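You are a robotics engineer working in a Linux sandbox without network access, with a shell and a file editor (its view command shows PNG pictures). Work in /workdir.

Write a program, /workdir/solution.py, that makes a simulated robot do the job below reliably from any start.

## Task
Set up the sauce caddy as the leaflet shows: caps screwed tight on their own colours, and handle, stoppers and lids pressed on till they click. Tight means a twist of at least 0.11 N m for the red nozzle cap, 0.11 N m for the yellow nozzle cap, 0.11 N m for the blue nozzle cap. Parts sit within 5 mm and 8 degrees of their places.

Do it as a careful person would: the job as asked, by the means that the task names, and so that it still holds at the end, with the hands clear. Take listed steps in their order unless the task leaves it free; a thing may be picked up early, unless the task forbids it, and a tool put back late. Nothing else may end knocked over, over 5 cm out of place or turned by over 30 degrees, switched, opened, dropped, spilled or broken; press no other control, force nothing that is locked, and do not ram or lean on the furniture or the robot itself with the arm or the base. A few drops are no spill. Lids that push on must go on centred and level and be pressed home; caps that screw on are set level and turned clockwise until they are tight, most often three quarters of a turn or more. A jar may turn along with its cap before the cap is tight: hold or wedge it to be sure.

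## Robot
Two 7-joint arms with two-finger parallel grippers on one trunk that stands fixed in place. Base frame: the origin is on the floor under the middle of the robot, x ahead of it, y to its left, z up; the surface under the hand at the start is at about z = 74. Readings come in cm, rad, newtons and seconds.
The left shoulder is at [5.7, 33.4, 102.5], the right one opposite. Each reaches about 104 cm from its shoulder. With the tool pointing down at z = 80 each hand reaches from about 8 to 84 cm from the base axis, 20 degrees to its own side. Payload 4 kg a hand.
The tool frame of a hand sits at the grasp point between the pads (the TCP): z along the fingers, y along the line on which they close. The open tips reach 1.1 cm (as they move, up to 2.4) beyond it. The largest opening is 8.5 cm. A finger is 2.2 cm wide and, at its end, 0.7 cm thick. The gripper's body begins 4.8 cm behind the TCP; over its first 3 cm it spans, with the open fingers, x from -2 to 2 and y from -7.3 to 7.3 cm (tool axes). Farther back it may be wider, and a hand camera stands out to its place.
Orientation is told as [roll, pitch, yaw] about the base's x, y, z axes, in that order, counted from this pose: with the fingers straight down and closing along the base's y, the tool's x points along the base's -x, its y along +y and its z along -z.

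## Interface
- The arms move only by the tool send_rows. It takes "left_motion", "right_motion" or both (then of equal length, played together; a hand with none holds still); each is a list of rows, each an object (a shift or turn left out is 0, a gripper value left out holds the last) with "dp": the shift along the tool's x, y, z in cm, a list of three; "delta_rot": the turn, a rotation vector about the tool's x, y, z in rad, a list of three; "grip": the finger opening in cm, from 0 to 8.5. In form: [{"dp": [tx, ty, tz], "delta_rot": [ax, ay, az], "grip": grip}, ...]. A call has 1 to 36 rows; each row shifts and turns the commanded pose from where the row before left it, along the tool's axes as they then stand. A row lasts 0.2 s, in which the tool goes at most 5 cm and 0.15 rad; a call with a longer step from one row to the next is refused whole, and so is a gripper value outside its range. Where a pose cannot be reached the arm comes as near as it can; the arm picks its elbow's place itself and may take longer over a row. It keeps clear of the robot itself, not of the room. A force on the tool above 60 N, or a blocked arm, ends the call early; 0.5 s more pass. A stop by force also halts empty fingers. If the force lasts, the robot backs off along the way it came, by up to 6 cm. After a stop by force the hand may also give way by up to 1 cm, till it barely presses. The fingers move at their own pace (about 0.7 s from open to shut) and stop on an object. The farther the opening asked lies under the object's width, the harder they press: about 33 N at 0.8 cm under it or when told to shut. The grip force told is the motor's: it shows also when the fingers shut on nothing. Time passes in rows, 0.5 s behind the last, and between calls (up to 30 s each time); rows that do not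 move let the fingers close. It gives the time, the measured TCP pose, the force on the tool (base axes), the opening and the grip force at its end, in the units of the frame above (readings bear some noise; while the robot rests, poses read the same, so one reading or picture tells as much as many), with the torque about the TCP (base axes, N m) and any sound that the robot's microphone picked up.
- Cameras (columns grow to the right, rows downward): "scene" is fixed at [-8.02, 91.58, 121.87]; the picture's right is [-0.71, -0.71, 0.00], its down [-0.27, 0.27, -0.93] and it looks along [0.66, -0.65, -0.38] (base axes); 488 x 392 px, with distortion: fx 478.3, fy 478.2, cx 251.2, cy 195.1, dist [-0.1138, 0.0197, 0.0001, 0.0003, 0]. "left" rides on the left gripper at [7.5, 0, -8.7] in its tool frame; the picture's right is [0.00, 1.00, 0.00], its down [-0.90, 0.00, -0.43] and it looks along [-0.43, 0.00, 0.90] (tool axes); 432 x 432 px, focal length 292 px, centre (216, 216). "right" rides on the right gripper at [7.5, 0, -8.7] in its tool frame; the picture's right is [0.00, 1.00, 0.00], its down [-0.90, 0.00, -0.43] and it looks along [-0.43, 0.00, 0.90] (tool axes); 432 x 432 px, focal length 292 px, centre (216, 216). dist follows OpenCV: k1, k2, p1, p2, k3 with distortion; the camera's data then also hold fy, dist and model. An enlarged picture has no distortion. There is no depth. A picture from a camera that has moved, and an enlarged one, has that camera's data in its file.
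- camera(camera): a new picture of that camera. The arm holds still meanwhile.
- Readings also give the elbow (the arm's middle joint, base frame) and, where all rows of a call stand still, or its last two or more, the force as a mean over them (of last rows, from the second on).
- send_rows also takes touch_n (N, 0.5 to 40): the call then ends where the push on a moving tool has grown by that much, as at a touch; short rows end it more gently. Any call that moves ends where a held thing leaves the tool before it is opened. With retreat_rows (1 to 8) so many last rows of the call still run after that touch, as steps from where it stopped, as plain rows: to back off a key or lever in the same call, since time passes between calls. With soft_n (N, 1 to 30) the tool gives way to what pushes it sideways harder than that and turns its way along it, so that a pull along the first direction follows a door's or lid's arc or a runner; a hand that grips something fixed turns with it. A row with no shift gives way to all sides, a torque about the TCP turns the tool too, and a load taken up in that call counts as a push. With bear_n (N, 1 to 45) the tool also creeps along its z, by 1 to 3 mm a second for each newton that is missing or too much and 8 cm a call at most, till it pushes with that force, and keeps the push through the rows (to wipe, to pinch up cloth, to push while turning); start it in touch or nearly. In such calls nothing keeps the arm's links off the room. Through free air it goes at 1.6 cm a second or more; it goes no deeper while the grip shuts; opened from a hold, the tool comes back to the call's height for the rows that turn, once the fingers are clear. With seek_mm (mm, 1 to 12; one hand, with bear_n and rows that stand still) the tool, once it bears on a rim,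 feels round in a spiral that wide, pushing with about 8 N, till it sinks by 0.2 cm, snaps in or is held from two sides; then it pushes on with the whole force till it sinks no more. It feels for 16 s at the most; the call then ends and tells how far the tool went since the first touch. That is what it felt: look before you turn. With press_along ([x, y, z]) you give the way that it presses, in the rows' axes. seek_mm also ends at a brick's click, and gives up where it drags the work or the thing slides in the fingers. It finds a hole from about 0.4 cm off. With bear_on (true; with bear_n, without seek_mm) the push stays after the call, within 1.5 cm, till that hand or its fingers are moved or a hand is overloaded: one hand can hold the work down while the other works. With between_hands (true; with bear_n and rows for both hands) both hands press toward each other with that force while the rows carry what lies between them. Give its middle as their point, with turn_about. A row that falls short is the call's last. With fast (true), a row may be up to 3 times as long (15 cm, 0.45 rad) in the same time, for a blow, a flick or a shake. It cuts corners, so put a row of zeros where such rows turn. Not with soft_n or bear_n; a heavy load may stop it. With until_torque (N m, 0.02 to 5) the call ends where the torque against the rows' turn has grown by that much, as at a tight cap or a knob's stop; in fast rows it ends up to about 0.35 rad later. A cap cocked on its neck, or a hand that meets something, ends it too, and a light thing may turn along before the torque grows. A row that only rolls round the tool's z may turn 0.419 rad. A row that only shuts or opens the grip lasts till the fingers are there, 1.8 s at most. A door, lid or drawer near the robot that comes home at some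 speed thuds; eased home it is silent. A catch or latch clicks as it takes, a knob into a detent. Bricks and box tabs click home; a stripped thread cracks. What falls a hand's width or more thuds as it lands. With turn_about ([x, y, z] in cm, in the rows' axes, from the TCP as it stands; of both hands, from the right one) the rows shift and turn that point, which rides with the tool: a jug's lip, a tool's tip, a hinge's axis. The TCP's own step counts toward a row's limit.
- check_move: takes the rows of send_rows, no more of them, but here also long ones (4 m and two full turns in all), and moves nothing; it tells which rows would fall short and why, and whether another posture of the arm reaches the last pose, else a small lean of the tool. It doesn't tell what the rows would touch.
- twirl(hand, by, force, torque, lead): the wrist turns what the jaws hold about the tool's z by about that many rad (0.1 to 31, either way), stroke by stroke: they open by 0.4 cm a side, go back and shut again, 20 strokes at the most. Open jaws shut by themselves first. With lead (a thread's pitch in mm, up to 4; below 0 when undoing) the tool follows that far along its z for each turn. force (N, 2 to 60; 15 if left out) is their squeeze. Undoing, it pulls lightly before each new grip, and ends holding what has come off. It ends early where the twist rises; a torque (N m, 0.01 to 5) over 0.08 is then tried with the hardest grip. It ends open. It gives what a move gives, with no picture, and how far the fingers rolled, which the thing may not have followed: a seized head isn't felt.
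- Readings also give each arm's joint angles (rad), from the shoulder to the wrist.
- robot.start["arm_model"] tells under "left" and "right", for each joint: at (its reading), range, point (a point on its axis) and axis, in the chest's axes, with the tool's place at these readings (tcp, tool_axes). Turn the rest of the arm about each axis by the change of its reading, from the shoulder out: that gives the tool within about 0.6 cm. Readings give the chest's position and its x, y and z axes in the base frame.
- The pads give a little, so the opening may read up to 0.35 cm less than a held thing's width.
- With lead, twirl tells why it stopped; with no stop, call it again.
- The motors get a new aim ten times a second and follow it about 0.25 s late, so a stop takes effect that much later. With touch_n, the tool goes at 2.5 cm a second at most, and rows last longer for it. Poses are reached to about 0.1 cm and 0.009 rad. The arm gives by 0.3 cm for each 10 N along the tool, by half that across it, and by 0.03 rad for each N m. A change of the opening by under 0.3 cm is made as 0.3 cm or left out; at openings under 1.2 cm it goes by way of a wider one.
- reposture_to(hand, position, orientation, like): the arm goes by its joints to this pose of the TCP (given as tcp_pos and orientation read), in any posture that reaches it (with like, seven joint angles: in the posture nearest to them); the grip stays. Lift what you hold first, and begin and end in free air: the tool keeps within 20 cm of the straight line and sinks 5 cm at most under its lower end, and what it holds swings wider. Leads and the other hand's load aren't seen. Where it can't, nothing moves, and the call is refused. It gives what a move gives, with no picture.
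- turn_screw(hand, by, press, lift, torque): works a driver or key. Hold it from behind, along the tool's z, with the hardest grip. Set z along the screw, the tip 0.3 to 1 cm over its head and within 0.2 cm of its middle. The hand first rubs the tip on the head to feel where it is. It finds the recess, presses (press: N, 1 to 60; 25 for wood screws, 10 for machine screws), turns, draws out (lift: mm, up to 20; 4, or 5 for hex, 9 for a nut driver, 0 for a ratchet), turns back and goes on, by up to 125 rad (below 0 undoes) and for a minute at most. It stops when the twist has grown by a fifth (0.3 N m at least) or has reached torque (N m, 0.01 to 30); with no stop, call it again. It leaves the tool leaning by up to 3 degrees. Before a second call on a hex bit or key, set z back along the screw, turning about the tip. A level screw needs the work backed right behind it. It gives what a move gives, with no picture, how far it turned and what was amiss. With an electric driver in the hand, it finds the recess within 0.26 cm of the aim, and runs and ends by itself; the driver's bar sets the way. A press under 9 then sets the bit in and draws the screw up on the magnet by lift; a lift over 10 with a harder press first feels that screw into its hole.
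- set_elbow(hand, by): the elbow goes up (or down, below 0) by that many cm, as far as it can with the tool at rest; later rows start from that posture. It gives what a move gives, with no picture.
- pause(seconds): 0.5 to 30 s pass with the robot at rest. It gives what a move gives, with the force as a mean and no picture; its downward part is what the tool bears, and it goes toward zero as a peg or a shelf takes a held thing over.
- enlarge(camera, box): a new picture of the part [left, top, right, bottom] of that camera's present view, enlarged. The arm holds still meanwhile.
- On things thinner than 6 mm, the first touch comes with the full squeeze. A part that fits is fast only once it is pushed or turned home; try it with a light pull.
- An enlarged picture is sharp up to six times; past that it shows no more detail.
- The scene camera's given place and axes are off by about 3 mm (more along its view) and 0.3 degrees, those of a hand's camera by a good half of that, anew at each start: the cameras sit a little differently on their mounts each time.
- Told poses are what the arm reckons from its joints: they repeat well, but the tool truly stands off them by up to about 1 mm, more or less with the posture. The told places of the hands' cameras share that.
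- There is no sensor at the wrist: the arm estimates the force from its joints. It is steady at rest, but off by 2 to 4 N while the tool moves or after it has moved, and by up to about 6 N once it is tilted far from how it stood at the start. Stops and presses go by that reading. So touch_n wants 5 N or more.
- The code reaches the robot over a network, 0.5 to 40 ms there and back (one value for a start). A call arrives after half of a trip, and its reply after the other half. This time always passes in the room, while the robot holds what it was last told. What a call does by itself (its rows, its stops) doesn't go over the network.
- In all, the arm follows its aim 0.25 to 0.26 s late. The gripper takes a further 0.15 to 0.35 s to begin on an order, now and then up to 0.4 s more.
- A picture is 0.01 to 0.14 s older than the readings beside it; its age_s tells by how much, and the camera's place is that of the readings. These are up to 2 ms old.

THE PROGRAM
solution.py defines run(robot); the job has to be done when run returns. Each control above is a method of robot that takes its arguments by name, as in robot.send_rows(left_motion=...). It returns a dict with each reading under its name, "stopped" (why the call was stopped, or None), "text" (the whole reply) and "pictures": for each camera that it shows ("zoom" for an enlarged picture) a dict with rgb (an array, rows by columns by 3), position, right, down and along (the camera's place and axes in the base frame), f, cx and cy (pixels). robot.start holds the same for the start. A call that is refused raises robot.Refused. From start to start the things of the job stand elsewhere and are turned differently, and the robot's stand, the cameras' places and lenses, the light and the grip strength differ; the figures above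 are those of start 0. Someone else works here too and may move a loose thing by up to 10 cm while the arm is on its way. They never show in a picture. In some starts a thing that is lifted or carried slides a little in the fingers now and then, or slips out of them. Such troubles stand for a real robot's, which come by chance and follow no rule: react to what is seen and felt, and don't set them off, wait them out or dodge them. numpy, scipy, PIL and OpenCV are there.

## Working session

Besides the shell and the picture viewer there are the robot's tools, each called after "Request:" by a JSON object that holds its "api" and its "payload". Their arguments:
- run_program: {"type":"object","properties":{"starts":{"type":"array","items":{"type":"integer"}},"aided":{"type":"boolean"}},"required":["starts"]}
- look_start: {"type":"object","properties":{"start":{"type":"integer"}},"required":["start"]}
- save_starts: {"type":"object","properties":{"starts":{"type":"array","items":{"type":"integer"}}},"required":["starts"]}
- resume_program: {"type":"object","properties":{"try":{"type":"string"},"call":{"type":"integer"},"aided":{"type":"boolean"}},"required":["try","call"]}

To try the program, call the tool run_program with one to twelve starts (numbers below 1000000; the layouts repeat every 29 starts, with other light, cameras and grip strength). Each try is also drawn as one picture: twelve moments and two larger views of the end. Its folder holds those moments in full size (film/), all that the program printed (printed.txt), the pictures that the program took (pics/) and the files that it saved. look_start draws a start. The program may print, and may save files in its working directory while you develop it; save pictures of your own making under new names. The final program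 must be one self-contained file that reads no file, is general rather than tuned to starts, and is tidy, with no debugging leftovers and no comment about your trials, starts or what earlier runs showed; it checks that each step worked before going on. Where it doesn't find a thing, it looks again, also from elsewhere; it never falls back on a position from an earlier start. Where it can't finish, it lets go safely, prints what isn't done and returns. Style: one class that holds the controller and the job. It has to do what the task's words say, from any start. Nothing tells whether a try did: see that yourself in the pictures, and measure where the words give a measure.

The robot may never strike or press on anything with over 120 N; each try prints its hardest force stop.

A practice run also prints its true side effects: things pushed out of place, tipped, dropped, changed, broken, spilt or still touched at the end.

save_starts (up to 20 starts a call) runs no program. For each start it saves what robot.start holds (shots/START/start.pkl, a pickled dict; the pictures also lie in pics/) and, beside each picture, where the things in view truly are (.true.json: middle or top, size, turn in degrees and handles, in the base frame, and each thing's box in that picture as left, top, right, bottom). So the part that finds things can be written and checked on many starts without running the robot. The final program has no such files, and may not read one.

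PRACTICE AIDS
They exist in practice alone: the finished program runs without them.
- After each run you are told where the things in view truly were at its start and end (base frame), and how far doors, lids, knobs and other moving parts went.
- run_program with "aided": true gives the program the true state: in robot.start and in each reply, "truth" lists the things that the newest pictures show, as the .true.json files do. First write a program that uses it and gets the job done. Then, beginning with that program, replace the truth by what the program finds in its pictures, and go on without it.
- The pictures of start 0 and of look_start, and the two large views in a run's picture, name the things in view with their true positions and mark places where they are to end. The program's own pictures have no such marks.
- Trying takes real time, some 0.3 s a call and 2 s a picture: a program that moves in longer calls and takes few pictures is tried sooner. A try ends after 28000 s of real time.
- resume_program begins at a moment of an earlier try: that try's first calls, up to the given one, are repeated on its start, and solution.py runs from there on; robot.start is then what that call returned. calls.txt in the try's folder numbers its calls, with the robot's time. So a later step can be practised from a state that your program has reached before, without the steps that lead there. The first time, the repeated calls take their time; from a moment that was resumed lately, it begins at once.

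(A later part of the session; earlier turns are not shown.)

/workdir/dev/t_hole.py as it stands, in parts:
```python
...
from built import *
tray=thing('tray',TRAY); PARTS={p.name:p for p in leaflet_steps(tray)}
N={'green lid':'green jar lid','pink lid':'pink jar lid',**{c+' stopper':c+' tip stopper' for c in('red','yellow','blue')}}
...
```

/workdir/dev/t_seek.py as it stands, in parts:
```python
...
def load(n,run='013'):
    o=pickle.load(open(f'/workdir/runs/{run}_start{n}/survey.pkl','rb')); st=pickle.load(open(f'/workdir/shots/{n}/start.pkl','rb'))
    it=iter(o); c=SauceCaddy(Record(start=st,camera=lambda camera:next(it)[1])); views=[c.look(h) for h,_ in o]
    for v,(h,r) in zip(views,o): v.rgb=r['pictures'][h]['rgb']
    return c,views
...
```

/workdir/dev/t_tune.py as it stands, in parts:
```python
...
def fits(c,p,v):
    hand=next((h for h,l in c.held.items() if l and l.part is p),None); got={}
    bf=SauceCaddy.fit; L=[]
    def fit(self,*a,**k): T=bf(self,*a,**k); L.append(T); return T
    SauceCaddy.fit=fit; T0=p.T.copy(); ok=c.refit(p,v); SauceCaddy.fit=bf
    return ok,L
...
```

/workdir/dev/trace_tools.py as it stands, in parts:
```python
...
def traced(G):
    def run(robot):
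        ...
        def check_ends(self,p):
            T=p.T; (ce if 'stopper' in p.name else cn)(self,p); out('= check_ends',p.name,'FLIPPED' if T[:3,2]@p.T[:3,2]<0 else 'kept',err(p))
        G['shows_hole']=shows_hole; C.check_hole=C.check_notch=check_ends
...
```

```bash
cd /workdir/dev && sed -i "s/thing('tray',TRAY)/thing('tray',tray_shape())/" t_hole.py && python3 t_hole.py
```

```text
0Traceback (most recent call last):
  File "/workdir/dev/t_hole.py", line 25, in <module>
    print(len(ims)); ims+= [ims[0]*0]*(-len(ims)%8)
                            ~~~^^^
IndexError: list index out of range
```

View /tmp/h.png

```text
The path /tmp/h.png does not exist. Please provide a valid path.
```

```bash
cd /workdir/dev && sed -i "s/(ce if 'stopper' in p.name else cn)/(cn if 'divider' in p.name else ce)/" trace_tools.py && cd .. && grep -n "DROP red stopper" runs/025_start119/log.txt; awk '/DROP red stopper/{f=1} f' runs/025_start119/log.txt | grep -v "^ *#" | grep -v "= refit [bcgpsy]" | cut -c1-190 | head -60
```

```text
921:    DROP red stopper h6.7 tilt-0.03
    DROP red stopper h6.7 tilt-0.03
  ! bring RuntimeError('TEST')
  > recover False @2406s
  > relocate red stopper False @2409s
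    = refit tray True m0.78 [58.24 9.51 74.84|t0 y15]  
    > identify red stopper (view,view,view) @2427s
      = seek red stopper [65.82 15.17 75.62|t90 y-178] err 0.02,0.03,0.02 t90/90 3.7s
    = identify True 3.7s
  > bring red stopper @2430s
    = refit red stopper True m1.00 [65.80 15.16 75.62|t90 y-177] err 0.00,0.01,0.02 t90/90 
    = check_ends red stopper kept err 0.00,0.01,0.02 t90/90
    = next_move None 29.0s
    > make_room red stopper @2469s
      > drag red stopper @2469s
        = best_touch {hand=left tool=[65.29 15.95 78.92|t46 y60] cost=8.44} 1.1s
        = best_drag ([0.00 -0.00 0.00|t0 y-0],[1.00 0.05 0.00|t0 y-0],[2.00 0.10 0.00|t0 y-0]) 3.3s
        = refit red stopper True m1.00 [65.82 15.21 75.62|t90 y-178] err 0.02,0.07,0.02 t90/90 
        > relocate red stopper @2551s
          = refit tray True m0.82 [58.25 9.52 74.84|t0 y15]  
          > identify red stopper (view,view,view) @2575s
            = seek red stopper [65.89 15.15 75.62|t90 y172] err -0.00,-0.01,0.02 t90/90 1.7s
          = identify True 1.7s
    = refit red stopper True m1.00 [65.87 15.12 75.62|t90 y171] err -0.02,-0.02,0.02 t90/90 
    = check_ends red stopper kept err -0.02,-0.02,0.02 t90/90
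    = next_move None 26.3s
    > make_room red stopper @2608s
      > drag red stopper @2608s
        = best_touch {hand=left tool=[65.37 16.12 78.92|t46 y60] cost=7.46} 0.8s
        = best_drag ([-0.00 0.00 0.00|t0 y-0],[0.99 -0.16 0.00|t0 y-0],[1.97 -0.32 0.00|t0 y-0]) 2.3s
        = refit red stopper True m0.99 [65.89 15.16 75.62|t90 y171] err -0.00,0.01,0.02 t90/90 
        > relocate red stopper @2681s
          = refit tray True m0.82 [58.24 9.51 74.84|t0 y15]  
          > identify red stopper (view,view,view) @2700s
            = seek red stopper [65.91 15.11 75.62|t90 y171] err 0.02,-0.04,0.02 t90/90 0.9s
          = identify True 0.9s
    = refit red stopper True m1.00 [65.87 15.10 75.62|t90 y171] err -0.01,-0.03,0.02 t90/90 
    = check_ends red stopper kept err -0.01,-0.03,0.02 t90/90
    = next_move None 21.8s
    > make_room red stopper @2727s
      > drag red stopper @2727s
        = best_touch {hand=left tool=[65.37 16.11 78.92|t46 y60] cost=7.58} 0.8s
        = best_drag ([-0.00 0.00 0.00|t0 y-0],[0.99 -0.16 0.00|t0 y-0],[1.97 -0.33 0.00|t0 y-0]) 2.1s
        = refit red stopper True m0.99 [65.94 15.15 75.62|t90 y171] err 0.05,0.01,0.02 t90/90 
        > relocate red stopper @2796s
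          = refit tray True m0.81 [58.24 9.52 74.83|t0 y15]  
          > identify red stopper (view,view,view) @2816s
            = seek red stopper [65.94 15.03 75.62|t90 y170] err -0.04,0.01,0.02 t90/90 1.3s
          = identify True 1.3s
    = refit red stopper True m1.00 [65.93 15.01 75.62|t90 y169] err -0.05,-0.00,0.02 t90/90 
    = check_ends red stopper kept err -0.05,-0.00,0.02 t90/90
    = next_move None 24.4s
    > make_room red stopper @2846s
      > drag red stopper @2846s
        = best_touch {hand=left tool=[65.43 16.04 78.92|t46 y60] cost=7.34} 0.8s
        = best_drag ([-0.00 0.00 0.00|t0 y-0],[0.98 -0.19 0.00|t0 y-0],[1.97 -0.37 0.00|t0 y-0]) 2.6s
        = refit red stopper True m0.99 [65.98 15.10 75.62|t90 y170] err -0.01,0.08,0.02 t90/90 
        > relocate red stopper @2902s
          = refit tray True m0.79 [58.24 9.52 74.83|t0 y15]  
          > identify red stopper (view,view,view) @2919s
            = seek red stopper [65.98 14.89 75.62|t90 y147] err 0.04,0.03,0.02 t90/90 2.8s
```

```bash
cd /workdir && awk '/DROP red stopper/{f=1} f' runs/025_start119/log.txt | awk '/> drag/{g=1} /> relocate/{g=0} g' | grep "send_\|CHECK\|> drag" | sed 's/q3,5,6,7=\[[^]]*\]//; s/^ *//' | cut -c1-170 | grep -v "n[0-9][0-9] " | head -50; echo; awk '/DROP red stopper/{f=1} f' runs/025_start119/log.txt | grep "next_move\|seek red" | cut -c1-200 | sed -n 10,20p; echo 125; awk '/> make_room/{g=1} /> pick/{g=0} g' runs/025_start125/log.txt | grep -v "camera" | sed 's/q3,5,6,7=\[[^]]*\]//; s/^ *//' | cut -c1-170 | head -40
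```

```text
> drag red stopper @2469s
#912 send_ l n1  t1380 [76.11 19.25 94.62|t5 y-160] w0.0 F[1.6, 0.6, -0.8] e121  
#914 send_ l n8  t1382 [74.49 19.58 95.00|t10 y170] w0.0 F[0.6, 0.1, -0.5] e121  
#916 send_ l n8  t1384 [72.43 20.02 95.03|t20 y134] w0.0 F[0.1, -0.8, -1.8] e120  
#918 send_ l n8  t1386 [70.51 20.39 95.00|t31 y97] w0.0 F[0.9, -2.4, -1.3] e118  
#920 send_ l n8  t1388 [68.45 20.86 95.00|t43 y67] w0.0 F[-0.4, -1.7, -2.5] e116  
#922 send_ l n5  t1390 [68.16 20.95 84.44|t45 y61] w0.0 F[-0.9, -2.3, -0.7] e109  
#925 send_ l n9 {'touch_n': 10} t1394 [65.50 16.36 79.35|t46 y59] w0.0 F[-1.2, -0.6, -1.5] e110  
#927 send_ l n4 {'touch_n': 6} t1395 [65.34 16.06 78.85|t46 y60] w0.0 F[-1.2, 0.0, -0.4] e110  stopped in row 4 (left hand): the force on the tool changed by as much as w
#929 send_ l n4 {'bear_n': 6} t1396 [67.31 16.12 78.32|t46 y60] w0.0 F[-1.1, -1.1, -1.2] e106  
#931 send_ l n6  t1398 [67.39 16.14 82.42|t46 y60] w0.0 F[0.2, -2.1, -2.0] e108  
> drag red stopper @2608s
#950 send_ l n1  t1446 [76.88 15.25 94.61|t7 y180] w0.0 F[-0.1, -0.5, -1.8] e120  
#952 send_ l n8  t1448 [74.72 16.75 95.12|t12 y150] w0.0 F[0.8, 0.0, -0.8] e122  
#954 send_ l n8  t1450 [72.18 18.43 95.02|t24 y114] w0.0 F[0.3, -1.2, -1.2] e121  
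#956 send_ l n8  t1452 [69.64 20.10 94.96|t37 y79] w0.0 F[-0.2, -1.9, -1.3] e118  
#958 send_ l n8  t1454 [68.22 21.16 84.47|t45 y62] w0.0 F[0.0, -2.2, -1.2] e110  
#963 send_ l n4 {'touch_n': 6} t1459 [65.42 16.17 78.87|t46 y60] w0.0 F[-0.6, -1.7, 0.0] e111  stopped in row 4 (left hand): the force on the tool changed by as much as w
#965 send_ l n4 {'bear_n': 6} t1461 [67.59 15.84 78.72|t45 y61] w0.0 F[1.0, -2.7, 2.6] e107  
#967 send_ l n6  t1462 [67.42 15.85 82.43|t45 y61] w0.0 F[-0.2, -1.0, -2.1] e109  
> drag red stopper @2727s
#986 send_ l n1  t1506 [76.24 11.19 94.66|t8 y160] w0.0 F[-0.8, -0.8, 0.7] e120  
#988 send_ l n8  t1508 [73.89 14.14 94.98|t15 y130] w0.0 F[-0.4, -1.1, -0.6] e123  
#990 send_ l n8  t1510 [71.10 17.63 94.98|t29 y94] w0.0 F[0.4, -0.9, -1.3] e120  
#992 send_ l n8  t1512 [68.25 21.11 94.94|t44 y63] w0.0 F[-0.1, -2.6, -1.8] e115  
#994 send_ l n4  t1514 [68.26 21.00 84.37|t45 y61] w0.0 F[0.3, -1.7, -0.9] e109  
#997 send_ l n9 {'touch_n': 10} t1517 [65.61 16.62 79.41|t46 y61] w0.0 F[0.3, -2.0, -1.6] e111  
#998 send_ l n2  t1518 [65.67 16.50 79.29|t46 y60] w0.0 F[-0.5, -1.9, -1.2] e110  
#1000 send_ l n4 {'touch_n': 6} t1520 [65.48 16.21 78.87|t46 y61] w0.0 F[0.2, -1.7, -0.2] e110  stopped in row 4 (left hand): the force on the tool changed by as much as 
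#1002 send_ l n4 {'bear_n': 6} t1521 [67.59 15.87 78.74|t46 y61] w0.0 F[0.5, -1.7, 4.2] e106  
#1004 send_ l n6  t1523 [67.48 15.88 82.35|t46 y61] w0.0 F[-1.7, -4.1, -0.5] e109  
> drag red stopper @2846s
#1023 send_ l n1  t1567 [76.22 11.08 94.55|t8 y160] w0.0 F[-0.1, 0.8, -1.5] e120  
#1025 send_ l n8  t1569 [73.87 14.03 95.04|t15 y130] w0.0 F[-0.2, -0.7, -0.3] e123  
#1027 send_ l n8  t1571 [71.13 17.63 95.06|t29 y94] w0.0 F[1.3, -1.5, -0.4] e120  
#1029 send_ l n8  t1573 [68.34 21.13 95.06|t44 y63] w0.0 F[-0.3, -1.7, -1.8] e115  
#1031 send_ l n4  t1575 [68.36 21.06 84.53|t45 y61] w0.0 F[-0.8, -2.1, -1.1] e109  
#1036 send_ l n4 {'touch_n': 6} t1580 [65.55 16.19 78.85|t46 y61] w0.0 F[-1.2, -0.8, -0.4] e110  stopped in row 4 (left hand): the force on the tool changed by as much as
#1038 send_ l n4 {'bear_n': 6} t1581 [67.61 15.87 78.41|t46 y61] w0.0 F[1.0, -0.8, 0.3] e106  
#1040 send_ l n6  t1583 [67.55 15.85 82.25|t46 y61] w0.0 F[-0.4, -1.4, -2.7] e108  
> drag red stopper @2971s
#1059 send_ l n1  t1637 [59.15 25.76 94.64|t0 y-60] w0.0 F[1.1, -1.3, -1.4] e136  
#1061 send_ l n8  t1639 [62.46 23.14 95.00|t11 y-86] w0.0 F[0.7, -0.5, -1.1] e133  
#1063 send_ l n8  t1641 [66.39 20.20 95.08|t24 y-117] w0.0 F[0.2, -1.5, -0.2] e125  
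#1065 send_ l n7  t1643 [68.04 18.81 85.82|t31 y-130] w0.0 F[0.4, -2.0, -0.1] e113  
#1068 send_ l n9 {'touch_n': 10} t1647 [65.47 15.85 79.62|t32 y-130] w0.0 F[-0.3, -0.1, -0.9] e115  
#1070 send_ l n4 {'touch_n': 6} t1648 [65.34 15.75 79.02|t32 y-130] w0.0 F[-0.8, -0.9, 0.8] e115  stopped in row 4 (left hand): the force on the tool changed by as much a
#1072 send_ l n4 {'bear_n': 6} t1650 [67.19 14.70 79.02|t31 y-130] w0.0 F[0.2, 0.0, 2.8] e112  
#1074 send_ l n6  t1651 [67.00 14.65 82.57|t31 y-130] w0.0 F[0.3, -2.2, -3.1] e114  
> drag red stopper @3209s

    = next_move None 39.9s
            = seek red stopper [64.38 15.92 75.62|t90 y-34] err 0.11,-0.03,0.02 t90/90 2.9s
      = seek red stopper [64.37 15.93 75.62|t90 y-33] err 0.11,-0.02,0.02 t90/90 4.6s
    = next_move None 43.2s
            = seek red stopper [64.38 15.88 75.62|t90 y-32] err 0.03,-0.06,0.02 t90/90 3.0s
    = next_move None 39.4s
            = seek red stopper [66.65 14.48 74.80|t0 y-162] err 0.05,-0.02,0.00 t0/0 0.2s
    = next_move {hand=left width=1.65 opening=3.35 tilt=0.17 tool=[66.94 14.58 77.70|t10 y-152] local=[0.18 0.00 2.91|t10 y0] cost=1.68 goal=[59.65 15.96 88.60|t0 y-105]} 1.2s
    = next_move {hand=left width=1.65 opening=3.35 tilt=0.00 tool=[53.00 38.06 77.54|t0 y-163] local=[-0.00 0.00 2.74|t0 y0] cost=0.30 goal=[62.58 4.66 88.60|t0 y134]} 0.2s
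    = next_move {hand=right width=4.56 opening=6.26 tilt=0.00 tool=[66.96 -27.28 83.19|t0 y86] local=[-0.00 0.00 8.39|t0 y0] cost=0.86 goal=[55.28 8.77 75.21|t0 y15]} 0.4s
    = next_move {hand=right width=4.36 opening=6.06 tilt=0.17 tool=[46.88 4.59 82.87|t10 y-60] local=[1.08 0.00 8.01|t10 y0] cost=1.87 goal=[53.89 14.52 75.22|t0 y15]} 2.9s
125
> make_room left divider @201s
> drag left divider @201s
= best_touch {hand=right tool=[74.17 -26.83 77.70|t0 y-110] cost=0.08} 0.3s
= best_drag <21> 16.5s
#78 send_ r n1  t143 [85.45 -22.73 94.14|t20 y-161] w0.0 F[-0.9, -0.4, -1.5] e119  
#80 send_ r n19  t148 [74.19 -26.80 85.68|t0 y-110] w0.0 F[-0.3, -0.9, 1.5] e121  
= refit left divider True m0.97 [72.30 -26.95 75.70|t71 y3] err -0.01,-0.03,-0.03 t109/106 
#83 send_ r n9 {'touch_n': 10} t152 [74.15 -26.84 78.35|t1 y-110] w0.0 F[-0.1, 0.4, 1.7] e119  
#85 send_ r n5 {'touch_n': 6} t153 [74.20 -26.86 77.56|t0 y-110] w0.0 F[-3.7, 0.4, 2.9] e118  stopped in row 5 (right hand): the force on the tool changed by as much as w
#87 send_ r n36 {'bear_n': 6} t161 [75.46 -44.69 77.19|t0 y-110] w0.0 F[-0.9, 3.9, 5.8] e115  
#88 send_ r n4 {'bear_n': 6} t162 [75.57 -46.64 77.18|t0 y-110] w0.0 F[-1.1, 4.2, 6.7] e115  
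#90 send_ r n6  t164 [75.50 -46.84 80.94|t0 y-110] w0.0 F[0.9, -0.6, 2.4] e116  
> relocate left divider @308s
#91 send_ r n1  t166 [75.51 -46.86 80.94|t0 y-110] w8.52 F[0.5, -0.6, 1.6] e116  
#93 send_ r n17  t170 [70.55 -25.25 104.97|t1 y-57] w8.52 F[-0.8, -0.8, -0.6] e126  
#96 send_ r n6  t172 [74.36 -22.85 104.99|t8 y-92] w8.52 F[0.4, -1.0, 0.3] e126  
#99 send_ r n15  t175 [77.91 -25.51 105.00|t13 y-161] w8.52 F[0.3, 0.4, 1.9] e125  
= refit tray True m0.99 [59.70 -8.90 74.80|t0 y4]  
> identify left divider (view,view,view) @327s
= seek left divider [72.18 -26.96 75.00|t90 y4] err -0.02,0.07,0.00 t90/90 1.6s
= identify True 1.6s
#102 send_ r n19  t182 [68.15 -16.48 94.07|t0 y-60] w8.52 F[-0.1, -0.9, 1.0] e128  
= refit left divider True m0.88 [72.19 -26.96 75.00|t90 y4] err -0.01,0.06,-0.00 t90/90 
= check_ends left divider kept err -0.01,0.06,-0.00 t90/90
= next_move {hand=right width=4.00 opening=5.70 tilt=1.57 tool=[73.82 -21.15 77.37|t0 y-86] local=[-5.70 -2.00 2.37|t90 y-90] cost=9.04 goal=None} 7.5s
```

```bash
cd /workdir/dev && cat plan.py
```

```text
    # ------------------------------------------------------------ planning

    def hidden_share(self, tool, opening, points, others):
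        """The share of the points that the hand's camera would not see from this pose."""
        view = Record(T=tool @ MOUNT, f=292, centre=216, size=432, hands=[(gripper(round(min(opening, 8.5), 1)), tool)])
        return 1 - in_sight(view, points, others).mean()

    def crowding(self, balls, T, obstacles):
        gaps = self.gaps(balls, T, obstacles)
        return np.inf if gaps.min() < 0.1 else 3 * (np.maximum(1 - gaps[2:], 0) ** 2).sum()

    def cheapest(self, options, extra, limit):
        """The best of the options (cost, tool) once its extra cost is added, if it stays under the limit."""
        best = limit, None
        for cost, tool in sorted(options, key=lambda option: option[0]):
            if cost < best[0]:
                best = min(best, (cost + extra(tool), tool), key=lambda option: option[0])
        return best if best[1] is not None else (np.inf, None)

    def pose_cost(self, hand, tool, rise):
        """What the pose costs in strain, in tilt and in being like one that failed. The hand must be able to rise."""
        cost = strain(hand, tool)
        if cost < np.inf:
            cost = max(cost, strain(hand, raised(tool, rise)))
            cost += 8 * sum(norm(offset(T, tool) / (12, 12, 12, 0.5, 0.5, 0.5)) < 1
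                            for side, T in self.barred if side == hand)
        return cost + 2 * np.arccos(np.clip(-tool[2, 2], -1, 1)) ** 2 + self.setbacks * self.random.uniform(0, 0.5)

    def spares(self, part):
        """How much wider than the part the fingers may open round it, the best first."""
        cramped = part.mounted or distance(self.tray.shape, self.tray.T, [middle_of(part)])[0] < 2
        return (0.8,) if cramped else (1.7, 0.8)

    def best_pick(self, hand, part, T, tools, opening, limit=np.inf, giver=()):
        """The cost and the pose of the best of the tool's poses at which to take or press the part at T."""
        carried, options = self.stack(part), []
        balls, points = self.body(opening), apply(T, part.skin[::len(part.skin) // 40 + 1])
        obstacles = [*self.obstacles(*carried), *giver]
        for tool in tools:
            lean = offset(within_reach(hand, raised(tool, 2.5)), tool) * (0, 0, 0, 1, 1, 1)
            lean *= not is_round(part) and opening > 0
            if norm(lean) < (0.25 if is_shallow(part, inverse(tool) @ T) else 0.06) and tool[2, 2] < 0.05:
                tool = backed(nudged(backed(tool, -tip_reach(0)), lean), tip_reach(0))
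                options.append((self.pose_cost(hand, tool, 1) + 60 * lean @ lean, tool))

        def extra(tool):
            cost = self.crowding(balls, tool, obstacles)
            if cost < np.inf:
                ready = self.standoff(hand, tool)
                cost += self.crowding(balls, ready, obstacles)
                cost += 2 * self.hidden_share(ready, opening, points, self.others(*carried)) ** 2
            return cost

        return self.cheapest(options, extra, limit)

    def standoff(self, hand, tool):
        return within_reach(hand, backed(tool, STANDOFF))

    def best_place(self, hand, part, goal, local, width, limit=np.inf):
        """The cost and the tool's pose for putting the part, held in the local pose, at the goal."""
        carried, rise = self.stack(part), rise_from(part, goal)
        obstacles = self.obstacles(*carried)
        balls, loaded = self.body(width + 0.8), self.body(width, part, local)
        tools = [goal @ spin @ inverse(local) for spin in spins(is_round(part))]

        def extra(tool):
            cost = self.crowding(balls, tool, obstacles)
            if cost < np.inf:
                hover, ready = raised(tool, rise), self.ready_above(hand, tool, loaded, rise, obstacles)
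                cost += np.inf if ready is None else 4 * norm(offset(ready, tool)[3:]) ** 2
                cost += self.crowding(balls, self.standoff(hand, tool), obstacles)
                others = self.others(*carried)
                cost += 2 * self.hidden_share(hover, width, apply(hover @ local, top_of(part)), others) ** 2
                if is_seat(goal):
                    others = self.others(part.base, *carried) + [(part.shape, hover @ local)]
                    cost += 2 * self.hidden_share(hover, width, apply(part.base.T, top_of(part.base)), others) ** 2
            return cost

        return self.cheapest([(self.pose_cost(hand, tool, rise), tool) for tool in tools], extra, limit)

    def ready_above(self, hand, tool, balls, rise, obstacles):
        """The lowest pose over the tool's pose at which the hand and its load have good room all round."""
        for height in np.arange(rise + 1.3, 20, 1.5):
            ready = within_reach(hand, raised(tool, height))
            room = self.gaps(balls, ready, obstacles).min()
            if not 0 < room < 1:
                return ready if room > 0 else None
        return None

    def moves(self, part, source, hands, limit, giver=()):
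        """The ways of taking the part at the source, as long as they cost less than limit()."""
        holds = part.holds
        for cap in self.stack(part)[1:2]:
            height = norm(cap.T[:3, 3] - part.T[:3, 3])
            holds = [(width, low + height, bite) for width, low, bite in cap.holds] + SIDE_HOLDS
        for way, hand in product(grasps(part, holds), hands):
            cost = way.cost + 0.1 * self.parked[hand] + (way.lever * np.sin(tilt_of(source)) / 2.2) ** 2
            for rank, spare in enumerate(self.spares(part)):
                if cost + 2 * rank + 2 * (tilt_of(source) - way.tilt) ** 2 < limit():
                    tools = [source @ spin @ way.tool for spin in spins(is_round(part))]
                    taking, tool = self.best_pick(hand, part, source, tools, way.width + spare, limit() - cost, giver)
                    if tool is not None:
                        yield Record(hand=hand, width=way.width, opening=way.width + spare, tilt=way.tilt, tool=tool,
                                     local=inverse(way.tool), cost=cost + 2 * rank + taking)
                        break

    def best_move(self, part, source, goals, limit=25.0, hands=SIDE, giver=()):
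        """The cheapest way of taking the part, in one grasp, from the source to one of the goals; or None.

        Each goal is a pose with the cost of getting on from there.
        """
        best = None
        for move in self.moves(part, source, hands, lambda: limit, giver):
            for goal, onward in goals:
                if move.cost + onward + 2 * (tilt_of(goal) - move.tilt) ** 2 < limit:
                    cost, _ = self.best_place(move.hand, part, goal, move.local, move.width, limit - move.cost - onward)
                    if move.cost + cost + onward < limit:
                        limit = move.cost + cost + onward
                        best = Record(**{**vars(move), "goal": goal, "cost": limit})
        return best

    def best_handover(self, part, source, limit):
        """The cheapest way of taking the part at the source for the other hand to seat it, or None."""
        for move in sorted(self.moves(part, source, SIDE, lambda: limit - STOP_COST), key=lambda move: move.cost):
            offered = meeting(move.hand, move.local[:3, 2])
            cost = move.cost + STOP_COST + strain(move.hand, offered)
            if move.tilt > 1 and cost < limit:
                giver = [(gripper(round(move.width, 1)).whole, offered)]
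                onward = self.best_move(part, offered @ move.local, [(seat_of(part), 0)], limit - cost,
                                        [OTHER[move.hand]], giver)
                if onward:
                    return Record(**{**vars(move), "goal": None, "cost": cost + onward.cost})
        return None

    def best_way(self, part, source, goals, limit):
        """The cheapest move or, for a part that has fallen over, handover; or None."""
        best = self.best_move(part, source, goals, limit)
        if tilt_of(source) > 0.5 and not is_tiny(part):
            best = self.best_handover(part, source, best.cost if best else limit) or best
        return best

    def best_touch(self, part):
        """The hand and the pose in which its shut tips touch the part right over its middle."""
        plumb = middle_of(part) + np.arange(0, part.shape.bound, 0.02)[:, None] * Z
        best, top = Record(cost=np.inf), pose(plumb[distance(part.shape, part.T, plumb) < 0.01][-1])
        for tilt, hand in product(TILTS[:9], SIDE):
            tool = pose(axes=turn(Y * tilt) * (-1, 1, -1)) @ pose((1.1 * np.sign(tilt), 0, -tip_reach(0)))
            cost, tool = self.best_pick(hand, part, part.T, [top @ spin @ tool for spin in spins()], 0, best.cost)
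            cost += 0.5 * self.parked[hand] + 5 * abs(tilt)
            if cost < best.cost:
                best = Record(hand=hand, tool=tool, cost=cost)
        if best.cost == np.inf:
            raise RuntimeError(f"no hand reaches the top of the {part.name}")
        return best

    def best_drag(self, part, touch):
        """The shifts, a centimetre apart, by which the touching hand should drag a fallen part for a good grasp.

        Only a plate that lies can be dragged sideways. Other things would roll or tip.
        """
        obstacles, skin = self.obstacles(*self.stack(part)), balls_at(apply(part.T, self.skin_of(part)) + 0.3 * Z)
        along = unit(part.T[:3, 2 if is_round(part) else 1] * (1, 1, 0))
        ways = [1, -1] if is_round(part) or abs(part.T[2, 2]) > 0.8 else [1, -1, 1j, -1j]
        room = min(self.gaps(skin, np.eye(4), obstacles).min(), 0.2) - 0.1
        best, paths, seen = Record(cost=14, shifts=None), [[0j]], {0j}
        for path in paths:
            shifts = [pose(cell.real * along + cell.imag * np.cross(Z, along)) for cell in path]
            T, tool, cost = shifts[-1] @ part.T, shifts[-1] @ touch.tool, 0.2 * len(path)
            if (len(path) > 30 or not self.over_table(T[:3, 3]) or strain(touch.hand, tool) == np.inf
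                    or self.gaps(skin, shifts[-1], obstacles).min() < room
                    or self.gaps(self.body(0), tool, obstacles).min() < 0):
                continue
            paths += [path + [path[-1] + way] for way in ways if path[-1] + way not in seen]
            seen.update(path[-1] + way for way in ways)
            if len(path) > 2 and len(path) % 2:
                for move in self.moves(part, self.settled(part, T), SIDE, lambda: best.cost - cost):
                    if cost + move.cost < best.cost:
                        best = Record(cost=cost + move.cost, shifts=shifts)
        if best.shifts is None:
            raise RuntimeError(f"no grasp takes the {part.name} to its place")
        return best.shifts

    def best_stroke(self, cap):
        """The hand, the first pose and the angle of the best clockwise stroke on a cap in the caddy."""
        best, hold, obstacles = Record(cost=np.inf), cap.holds[0], self.obstacles(cap, cap.base)
        for tilt, hand in product(TILTS[:7], SIDE):
            if 2 * tilt ** 2 < best.cost:
                balls, tools = self.body(hold[0] + 0.8), [cap.T @ spin @ grasp(cap, hold, tilt) for spin in spins()]
                costs = [self.pose_cost(hand, tool, 1) for tool in tools]
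                costs = [cost if cost > best.cost else cost + self.crowding(balls, tool, obstacles)
                         for cost, tool in zip(costs, tools)]
                for first, count in product(range(len(tools)), (3, 5, 7, 10)):
                    cost = max(costs[first - i] for i in range(count + 1)) + 6 / count + 0.5 * self.parked[hand]
                    if cost < best.cost:
                        best = Record(hand=hand, tool=tools[first], arc=count * 2 * np.pi / len(tools), cost=cost)
        if best.cost == np.inf:
            raise RuntimeError(f"there is no room to turn the {cap.name}")
        return best

    def free_spots(self, part):
        """Upright poses on the board with room round them, the handiest first."""
        spots = apply(self.board.T, box(np.arange(-12, 6, 2), np.arange(-36, 37, 3), (BOARD - TABLE,)))
        others = self.obstacles(*self.stack(part))
        room = np.min([distance(shape, T, spots + Z * z) for shape, T in others for z in (0.5, 6)], axis=0)
        worth = np.minimum(room, 9) - np.abs(spots[:, :2] - (52, self.tray.T[1, 3] / 2)) @ (0.1, 0.15)
        chosen = []
        for i in np.argsort(-worth):
            if room[i] > part.shape.corners[:, :2].max() + 2 and all(norm(spots[i] - other) > 7 for other in chosen):
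                chosen.append(spots[i])
        return [pose(spot, self.board.T[:3, :3]) for spot in chosen]

    def lying_spots(self, part):
        """Poses in which the part would lie on the board with room round it."""
        poses = [resting(part.shape, turn(Z * side * np.pi / 2) @ turn(Y * np.pi / 2), *spot[:2, 3], BOARD)
                 for spot in self.free_spots(part) for side in (1, -1)]
        others, points = self.obstacles(*self.stack(part)), self.skin_of(part)
        return [T for T in poses if all(distance(*other, apply(T, points)).min() > 1 for other in others)]

    def next_move(self, part):
        """The move that seats the part, or readies it for that by a handover or by way of free spots; or None."""
        goals = [(seat_of(part), 0)]
        best = self.best_way(part, part.T, goals, 9 + 2 * tilt_of(part.T))
        for layer in (self.free_spots(part)[:4], self.lying_spots(part)[:6] if tilt_of(part.T) > 0.5 else []):
            limit = best.cost if best else 25
            if limit > 2 + STOP_COST + tilt_of(part.T):
                moves = [self.best_way(part, spot, goals, min(limit - STOP_COST, 12)) for spot in layer]
                goals += [(spot, move.cost + STOP_COST) for spot, move in zip(layer, moves) if move]
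                best = self.best_move(part, part.T, goals, limit) or best
        return best
```

```bash
cd /workdir && grep -h DROP runs/025*/log.txt | awk '{print $3}' | sort | uniq -c; for s in 116 118 119 127; do echo == $s; grep -m1 -B9 "! pick RuntimeError('the fingers missed" runs/025_start$s/log.txt | grep -v camera | sed 's/q3,5,6,7=\[[^]]*\]//; s/^ *//' | cut -c1-150 | tail -6;  grep -m1 -B30 "! pick RuntimeError('the fingers missed" runs/025_start$s/log.txt | grep "> pick" | tail -1 | cut -c1-200; done
```

```text
     13 divider
     17 lid
     11 stopper
== 116
#91 send_ r n2  t162 [75.84 -27.09 76.95|t4 y-79] w5.37 F[-0.9, 0.1, 3.7] e112  
#92 send_ r n2  t163 [75.77 -27.11 76.98|t4 y-79] w5.37 F[0.0, -0.9, 4.0] e111  
#93 send_ r n2  t164 [75.82 -27.09 76.96|t4 y-79] w5.37 F[0.3, -1.4, 5.6] e111  
#94 send_ r n1  t165 [75.71 -27.08 77.19|t5 y-79] w0.41 F[-3.0, -0.1, 7.8] e111  
#95 send_ r n1  t167 [75.69 -27.10 77.16|t5 y-79] w5.39 F[0.4, -0.1, 0.1] e111  
! pick RuntimeError('the fingers missed the left divider')
    > pick left divider {hand=right width=3.62 opening=5.32 tilt=1.02 tool=[75.61 -27.15 77.42|t4 y-79] local=[5.70 1.71 0.35|t58 y90] cost=8.93 goal=None} @229s
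== 118
#87 send_ r n2  t149 [76.79 -44.11 77.14|t3 y102] w5.32 F[1.3, 0.6, -1.1] e112  
#88 send_ r n2  t150 [76.90 -44.23 77.03|t3 y102] w5.32 F[-0.5, -0.7, 1.4] e111  
#89 send_ r n2  t151 [76.88 -44.14 77.19|t3 y102] w5.32 F[-2.0, -0.7, 0.3] e111  
#90 send_ r n1  t153 [76.94 -44.09 77.26|t3 y102] w0.41 F[2.1, 0.0, 3.6] e111  stopped in row 1 (right hand): the held thing left the tool; the comman
#91 send_ r n1  t154 [76.96 -44.09 77.24|t3 y102] w5.37 F[-1.8, 0.0, 1.5] e111  
! pick RuntimeError('the fingers missed the left divider')
    > pick left divider {hand=right width=3.62 opening=5.32 tilt=1.02 tool=[76.86 -44.07 77.46|t2 y102] local=[-5.70 -1.71 0.35|t58 y-90] cost=7.89 goal=None} @208s
== 119
#89 send_ r n2  t160 [76.10 -26.75 77.07|t4 y-77] w5.36 F[-1.4, 3.0, 4.4] e111  
#90 send_ r n2  t160 [75.99 -26.81 77.12|t4 y-77] w5.36 F[3.3, 3.1, 8.3] e111  
#91 send_ r n2  t161 [76.05 -26.76 77.07|t4 y-77] w5.41 F[2.9, 2.1, 9.8] e111  
#92 send_ r n1  t163 [76.33 -26.62 77.34|t3 y-77] w0.4 F[10.8, 3.6, 9.3] e111  
#93 send_ r n1  t165 [76.33 -26.66 77.38|t3 y-77] w5.41 F[0.4, 1.6, 1.0] e111  
! pick RuntimeError('the fingers missed the left divider')
    > pick left divider {hand=right width=3.62 opening=5.32 tilt=1.02 tool=[75.85 -26.75 77.36|t4 y-78] local=[5.70 1.71 0.35|t58 y90] cost=9.33 goal=None} @230s
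== 127
#184 send_ r n11 {'touch_n': 10} t285 [72.54 -15.54 77.22|t4 y-76] w5.32 F[-1.4, 1.4, 1.4] e115  
#185 send_ r n2  t286 [72.52 -15.56 77.07|t4 y-76] w5.32 F[-1.2, 1.1, 1.5] e115  
#186 send_ r n2  t287 [72.60 -15.54 77.15|t4 y-76] w5.32 F[-1.0, 0.7, 2.4] e114  
#187 send_ r n1  t288 [72.60 -15.56 77.26|t4 y-77] w0.4 F[-0.1, 1.9, 3.8] e115  
#188 send_ r n1  t290 [72.56 -15.56 77.14|t4 y-77] w5.32 F[0.7, 1.2, 2.1] e114  
! pick RuntimeError('the fingers missed the right divider')
    > pick right divider {hand=right width=3.62 opening=5.32 tilt=1.02 tool=[72.52 -15.60 77.55|t4 y-76] local=[-5.70 1.71 0.35|t58 y90] cost=9.99 goal=None} @464s
```

```bash
cd /workdir && for s in 117 128; do echo == $s; grep -m1 -B6 -A22 "! pick RuntimeError('the fingers missed" runs/025_start$s/log.txt | grep "refit green\|seek\|n1 " | sed 's/q3,5,6,7=\[[^]]*\]//; s/^ *//' | cut -c1-150; done; echo == 121;  awk '/> persist green lid/{f=1} /> persist pink lid/{f=0} f' runs/025_start121/log.txt | grep -v "^ *#" | sed 's/^ *//' | cut -c1-200 | head -40
```

```text
== 117
= refit green jar True m0.85 [37.55 18.94 74.80|t0 y-107] err 0.05,-0.06,-0.00 t0/0 
#880 send_ r n1  t1378 [37.77 18.75 82.87|t10 y123] w0.0 F[0.8, -1.4, 1.8] e126  
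#881 send_ r n1  t1380 [37.77 18.75 82.87|t10 y123] w6.08 F[0.8, -1.4, 1.9] e126  
#882 send_ r n1  t1381 [37.77 18.75 82.87|t10 y123] w6.68 F[0.8, -1.4, 1.9] e126  
#890 send_ l n1  t1396 [30.01 54.00 107.99|t0 y92] w8.53 F[1.2, 0.0, -1.3] e144  
= seek green jar [42.94 16.09 74.80|t0 y-1] err 0.04,-0.01,0.00 t0/0 0.3s
== 128
= refit green jar True m0.69 [63.54 -18.23 74.80|t0 y-7] err -0.06,-0.03,-0.00 t0/0 
#786 send_ r n1  t1259 [63.45 -18.48 82.87|t10 y83] w0.0 F[-0.5, -1.1, -1.8] e130  
#787 send_ r n1  t1260 [63.45 -18.48 82.88|t10 y83] w6.12 F[-0.5, -1.1, -1.9] e130  
#788 send_ r n1  t1261 [63.45 -18.48 82.88|t10 y83] w6.72 F[-0.4, -1.1, -1.8] e130  
#791 send_ r n1  t1264 [63.26 -19.53 88.82|t10 y83] w8.52 F[-1.8, -0.4, -2.1] e133  
= seek green jar [56.77 -15.81 74.80|t0 y-14] err -0.03,-0.01,0.00 t0/0 0.4s
#803 send_ r n1  t1287 [67.28 -16.82 104.97|t0 y-160] w6.12 F[-0.9, -0.7, 0.9] e129  
== 121
> persist green lid @2949s
> bring green lid @2949s
= next_move {hand=right width=5.04 opening=6.74 tilt=0.80 tool=[56.83 -29.03 77.36|t46 y-75] local=[1.03 0.00 2.61|t46 y0] cost=6.71 goal=[55.75 7.12 80.97|t0 y-81]} 11.6s
> pick green lid {hand=right width=5.04 opening=6.74 tilt=0.80 tool=[56.83 -29.03 77.36|t46 y-75] local=[1.03 0.00 2.61|t46 y0] cost=6.71 goal=[55.75 7.12 80.97|t0 y-81]} @2960s
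= refit green lid True m1.00 [57.21 -30.18 74.80|t0 y-155] err -0.09,0.02,-0.00 t0/0 
= pick True 33.7s
DROP green lid h9.0 tilt0.04
! bring RuntimeError('TEST')
> recover False @3002s
> relocate green lid False @3005s
= refit tray True m0.94 [58.21 1.51 74.86|t0 y-1]  
> identify green lid (view,view,view) @3021s
= seek green lid [57.02 -30.16 74.80|t0 y-168] err -0.08,0.04,0.00 t0/0 0.2s
= identify True 0.2s
> bring green lid @3021s
= refit green lid True m1.00 [57.04 -30.19 74.80|t0 y-168] err -0.06,0.01,-0.00 t0/0 
= check_ends green lid kept err -0.06,0.01,-0.00 t0/0
= next_move {hand=right width=5.04 opening=6.74 tilt=0.80 tool=[57.65 -31.17 77.36|t46 y122] local=[1.03 0.00 2.61|t46 y0] cost=6.92 goal=[55.72 7.10 80.97|t0 y-81]} 11.1s
> pick green lid {hand=right width=5.04 opening=6.74 tilt=0.80 tool=[57.65 -31.17 77.36|t46 y122] local=[1.03 0.00 2.61|t46 y0] cost=6.92 goal=[55.72 7.10 80.97|t0 y-81]} @3035s
= refit green lid True m1.00 [57.08 -30.07 74.80|t0 y-168] err -0.02,0.13,-0.00 t0/0 
= pick True 33.2s
> place right None @3068s
! place RuntimeError('the green lid cannot be put down as it is held')
! bring RuntimeError('the green lid cannot be put down as it is held')
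> recover False @3068s
> put_down right False @3068s
> place right [57.08 -30.07 74.80|t0 y-168] @3068s
= refit_load green lid True m0.96 [56.99 -30.07 77.19|t1 y22] err -0.02,0.03,-0.01 t1/0 [1.06 -0.01 2.59|t45 y-63]
> release right False @3107s
= refit green lid True m1.00 [57.07 -29.99 74.80|t0 y-117] err -0.03,0.01,-0.00 t0/0 
> relocate green lid True @3112s
= refit tray True m0.83 [58.23 1.52 74.86|t0 y-1]  
> identify green lid <15> @3201s
= seek green lid [57.03 -29.99 74.80|t0 y-139] err -0.07,0.01,0.00 t0/0 0.6s
= identify True 0.6s
> bring green lid @3202s
= refit green lid True m1.00 [57.05 -29.99 74.80|t0 y-139] err -0.05,0.01,-0.00 t0/0 
= check_ends green lid kept err -0.05,0.01,-0.00 t0/0
= next_move {hand=right width=5.04 opening=6.74 tilt=0.80 tool=[56.45 -29.01 77.36|t46 y-59] local=[1.03 0.00 2.61|t46 y0] cost=6.88 goal=[55.74 7.10 80.97|t0 y-81]} 13.4s
> pick green lid {hand=right width=5.04 opening=6.74 tilt=0.80 tool=[56.45 -29.01 77.36|t46 y-59] local=[1.03 0.00 2.61|t46 y0] cost=6.88 goal=[55.74 7.10 80.97|t0 y-81]} @3219s
```

```bash
cd /workdir && awk '/> persist green jar/{f=1} /> persist pink jar/{f=0} f' runs/025_start121/log.txt | grep -v "camera" | sed 's/q3,5,6,7=\[[^]]*\]//; s/^ *//' | cut -c1-190 | head -40; python3 - <<'E'
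import pickle
f=open('/workdir/runs/025_start121/fits.pkl','rb')
try:
    while 1: r=pickle.load(f)
except EOFError: pass
for t in r['truth'][:4]: print(t)
E
ls runs/025_start121 | head -50 | tr '\n' ' '
```

```text
> persist green jar @2784s
> bring green jar @2784s
= next_move {hand=left width=4.36 opening=6.06 tilt=0.17 tool=[69.19 4.24 82.87|t10 y161] local=[-1.08 0.00 8.01|t10 y0] cost=2.93 goal=[55.22 7.45 75.26|t0 y-1]} 3.4s
> pick green jar {hand=left width=4.36 opening=6.06 tilt=0.17 tool=[69.19 4.24 82.87|t10 y161] local=[-1.08 0.00 8.01|t10 y0] cost=2.93 goal=[55.22 7.45 75.26|t0 y-1]} @2787s
#1029 send_ r n19  t1535 [30.05 -54.10 107.83|t0 y-92] w5.34 F[-0.2, -1.4, -1.0] e144  
#1030 repos r n0  t1539 [29.97 -53.98 107.96|t0 y-92] w5.34 F[-0.9, -1.3, -2.4] e144  
#1031 send_ l n1  t1540 [30.02 53.97 107.99|t0 y92] w6.08 F[-0.2, -2.8, 2.1] e144  
#1033 send_ l n18  t1544 [67.91 4.64 90.60|t10 y161] w6.08 F[-0.9, -1.0, 0.9] e127  
= refit green jar True m0.73 [69.51 4.10 74.80|t0 y-59] err -0.09,-0.00,0.00 t0/0 
#1036 send_ l n10 {'touch_n': 10} t1548 [69.24 4.26 82.90|t10 y161] w6.08 F[0.2, 0.2, 1.0] e123  
#1037 send_ l n1  t1550 [69.24 4.26 82.94|t10 y161] w4.25 F[-0.1, 0.1, 0.8] e123  
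#1039 send_ l n4 {'touch_n': 14} t1552 [69.24 4.16 85.37|t10 y160] w4.25 F[1.3, -1.2, -0.5] e124  
= pick True 39.4s
> place left None @2827s
#1041 send_ l n12  t1555 [54.88 7.63 96.84|t10 y139] w4.25 F[0.1, -1.4, -0.8] e137  
= refit_load green jar True m0.85 [55.12 7.39 88.66|t1 y-80] err -0.05,-0.03,-0.04 t1/0 [-1.10 0.03 8.11|t11 y-141]
= refit tray True m0.86 [58.22 1.47 74.85|t0 y-1]  
#1044 send_ l n11 {'touch_n': 8} t1560 [54.97 7.72 88.06|t10 y139] w4.25 F[1.6, -0.5, 0.0] e134  
= refit_load green jar True m0.92 [54.00 8.49 80.67|t20 y-79] err -0.43,0.33,0.56 t20/0 [-2.51 0.06 7.06|t30 y-144]
= refit tray True m0.97 [58.23 1.46 74.86|t0 y-1]  
#1046 send_ l n8  t1562 [54.08 8.41 87.27|t30 y139] w4.25 F[-1.8, -2.6, -0.9] e138  
#1047 send_ l n2  t1563 [54.28 8.31 87.40|t30 y139] w4.25 F[-5.1, -0.8, 0.9] e138  
#1048 send_ l n2  t1564 [54.30 8.32 87.39|t30 y139] w4.25 F[-5.7, -1.6, 1.2] e138  
#1050 send_ l n13 {'touch_n': 7} t1566 [54.42 8.33 83.31|t30 y139] w4.25 F[0.5, -1.8, 2.2] e137  stopped in row 11 (left hand): the force on the tool changed by as much as was asked; the com
> release left True @2868s
#1051 send_ l n1  t1567 [54.42 8.36 83.32|t30 y139] w5.15 F[0.7, -1.6, 1.8] e137  
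#1053 send_ l n7  t1569 [51.34 11.03 90.22|t30 y139] w5.15 F[0.5, -2.4, 2.2] e140  
= refit tray True m0.97 [58.26 1.53 74.86|t0 y-1]  
= refit green jar True m0.82 [55.76 7.12 75.27|t0 y-81] err -0.04,0.01,0.07 t0/0 
STATE pink jar after call 1054
{'name': 'short orange divider', 'centre': [58.3, -1.4, 77.2], 'size': [11.4, 0.4, 4.0], 'yaw': 179.0, 'tilt': 0, 'foot_top_z': [75.2, 79.2]}
{'name': 'short orange divider', 'centre': [58.5, 4.5, 77.2], 'size': [11.4, 0.4, 4.0], 'yaw': -1.0, 'tilt': 0, 'foot_top_z': [75.2, 79.2]}
{'name': 'chilli sauce bottle', 'centre': [61.6, 7.4, 81.1], 'size': [5.0, 5.0, 11.9], 'yaw': 161.0, 'tilt': 0, 'foot_top_z': [75.2, 87.1]}
{'name': 'peanut sauce bottle', 'centre': [61.5, 1.4, 81.1], 'size': [5.0, 5.0, 11.9], 'yaw': 73.0, 'tilt': 0, 'foot_top_z': [75.2, 87.1]}
calls.txt film film.png fits.pkl log.txt pics printed.txt round0075.pkl round0128.pkl round0749.pkl round0863.pkl round0923.pkl round0963.pkl round1122.pkl round1177.pkl round1285.pkl round1411.pkl round1464.pkl solution.py state_blue_cap.pkl state_blue_stopper.pkl state_chilli_bottle.pkl state_green_jar.pkl state_green_lid.pkl state_handle.pkl state_left_divider.pkl state_peanut_bottle.pkl state_pink_jar.pkl state_pink_lid.pkl state_red_cap.pkl state_red_stopper.pkl state_right_divider.pkl state_shaker.pkl state_soy_bottle.pkl state_yellow_cap.pkl state_yellow_stopper.pkl views.pkl zoom0720.pkl zoom0753.pkl zoom0829.pkl zoom0867.pkl zoom0942.pkl zoom0967.pkl 
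```

```bash
cd /workdir && cat > dev/t_off.py <<'E'
"""true offsets of bottles and jars from their cells' middles at the end of traced runs"""
import glob,pickle,sys,numpy as np
C={'chilli sauce bottle':(3.05,5.9,'chilli bottle'),'peanut sauce bottle':(3.05,0,'peanut bottle'),'sweet soy sauce bottle':(3.05,-5.9,'soy bottle'),'green topping jar':(-3.05,5.9,'green jar'),'steel pepper shaker':(-3.05,0,'shaker'),'pink topping jar':(-3.05,-5.9,'pink jar')}
A=[];M=[]
for d in sorted(sum([glob.glob(f'/workdir/runs/{a}*') for a in sys.argv[1:]],[])):
    r=pickle.load(open(sorted(glob.glob(d+'/round*.pkl'))[-1],'rb')); t={x['name']:x for x in r['truth']}; T=r['things']['tray']['T']
    h=t.get('black carrying handle')
    if not h: continue
    R=T[:2,:2]; o=[R.T@(np.array(t[n]['centre'][:2])-h['centre'][:2])-c[:2] if n in t else np.full(2,np.nan) for n,c in C.items()]
    m=[R.T@(r['things'][c[2]]['T'][:2,3]-T[:2,3])-c[:2] for c in C.values()]
    A.append(o); M.append(m); print(d[14:],np.linalg.norm(o,axis=1).round(2),np.linalg.norm(m,axis=1).round(2))
A=np.array(A);M=np.array(M); print(np.nanmean(A,0).round(2).tolist(),np.nanstd(A,0).round(2).tolist()); print('belief err',np.nanmean(M-A,0).round(2).tolist(),np.nanstd(M-A,0).round(2).tolist()); print(np.nanmin(A,0).round(2).tolist(),np.nanmax(A,0).round(2).tolist())
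E
python3 dev/t_off.py 024 025; python3 -c "
import json;d=json.load(open([f for f in __import__('glob').glob('/workdir/shots/0/**/*.true.json',recursive=True)][0]));print(type(d), d.keys() if isinstance(d,dict) else ''); L=d if isinstance(d,list) else d['things']; print(set(k for x in L for k in x))"
```

```text
024_start100 [0.1  0.05 0.1  0.3  0.17 0.12] [0.12 0.11 0.05 0.25 0.14 0.11]
024_start103 [0.07 0.07 0.05 0.09 0.06 0.3 ] [0.07 0.13 0.16 0.13 0.02 0.26]
024_start104 [0.11 0.06 0.05 0.05 0.12 0.12] [0.12 0.07 0.1  0.03 0.13 0.12]
024_start105 [0.08 0.1  0.06 0.06 0.13 0.07] [0.09 0.16 0.08 0.06 0.09 0.07]
024_start106 [0.1  0.08 0.12 0.11 0.08 0.12] [0.03 0.19 0.1  0.03 0.08 0.1 ]
024_start87 [0.03 0.23 0.09 0.35 0.22 0.25] [0.06 0.2  0.12 0.21 0.09 0.22]
024_start89 [0.06 0.15 0.1  0.16 0.13 0.08] [0.03 0.06 0.11 0.12 0.11 0.07]
024_start90 [0.06 0.13 0.05 0.47 0.05 0.13] [0.07 0.19 0.1  0.48 0.06 0.19]
024_start91 [0.02 0.06 0.19 0.21 0.05 0.41] [0.19 0.09 0.11 0.22 0.04 0.3 ]
024_start93 [0.03 0.31 0.02 0.28 0.19 0.15] [0.06 0.33 0.13 0.27 0.15 0.14]
024_start95 [0.06 0.08 0.19 0.39 0.04 0.04] [0.01 0.09 0.15 0.29 0.07 0.09]
024_start96 [0.16 0.16 0.02 0.11 0.18 0.16] [0.28 0.23 0.15 0.08 0.09 0.14]
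025_start116 [0.05 0.21 0.07 0.3  0.09 0.36] [0.08 0.14 0.05 0.17 0.07 0.15]
025_start117 [0.13 0.08 0.06 0.16 0.06 0.13] [0.2  0.13 0.09 0.19 0.08 0.13]
025_start118 [0.05 0.11 0.11 0.14 0.1  0.07] [0.1  0.1  0.11 0.18 0.06 0.24]
025_start119 [0.09 0.2  0.08 0.17 0.15 0.23] [0.12 0.21 0.06 0.19 0.06 0.21]
025_start121 [0.14 0.15 0.04 0.42 0.2  0.33] [0.15 0.13 0.01 0.34 0.13 0.29]
025_start122 [0.16 0.07 0.19 0.21 0.06 0.34] [0.1  0.14 0.19 0.23 0.14 0.1 ]
025_start125 [0.06 0.22 0.05 0.19 0.1  0.24] [0.2  0.08 0.11 0.3  0.09 0.23]
025_start126 [0.13 0.13 0.05 0.06 0.11 0.35] [0.14 0.27 0.11 0.05 0.06 0.09]
025_start127 [0.07 0.03 0.09 0.13 0.08 0.24] [0.06 0.07 0.15 0.05 0.04 0.31]
025_start128 [0.09 0.06 0.04 0.19 0.05 0.15] [0.19 0.08 0.01 0.14 0.03 0.11]
025_start130 [0.1  0.07 0.44 0.24 0.19 0.23] [0.18 0.09 0.54 0.2  0.11 0.16]
025_start131 [0.09 0.03 0.21 0.25 0.08 0.41] [0.15 0.04 0.16 0.22 0.07 0.27]
[[-0.0, -0.0], [0.04, -0.0], [-0.01, -0.02], [0.06, 0.17], [0.02, 0.03], [0.1, -0.13]] [[0.07, 0.06], [0.09, 0.09], [0.1, 0.09], [0.11, 0.12], [0.08, 0.09], [0.12, 0.12]]
belief err [[-0.03, 0.05], [-0.03, 0.06], [0.02, 0.03], [-0.02, -0.03], [-0.01, -0.02], [-0.03, 0.02]] [[0.08, 0.06], [0.06, 0.08], [0.06, 0.07], [0.08, 0.06], [0.05, 0.05], [0.09, 0.08]]
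[[-0.16, -0.16], [-0.11, -0.21], [-0.21, -0.38], [-0.13, -0.06], [-0.15, -0.13], [-0.11, -0.4]] [[0.12, 0.11], [0.26, 0.17], [0.22, 0.07], [0.42, 0.47], [0.15, 0.18], [0.35, 0.07]]
<class 'dict'> dict_keys(['time_s', 'things'])
{'yaw', 'foot_top_z', 'size', 'handles', 'box', 'tilt', 'centre', 'name'}
```

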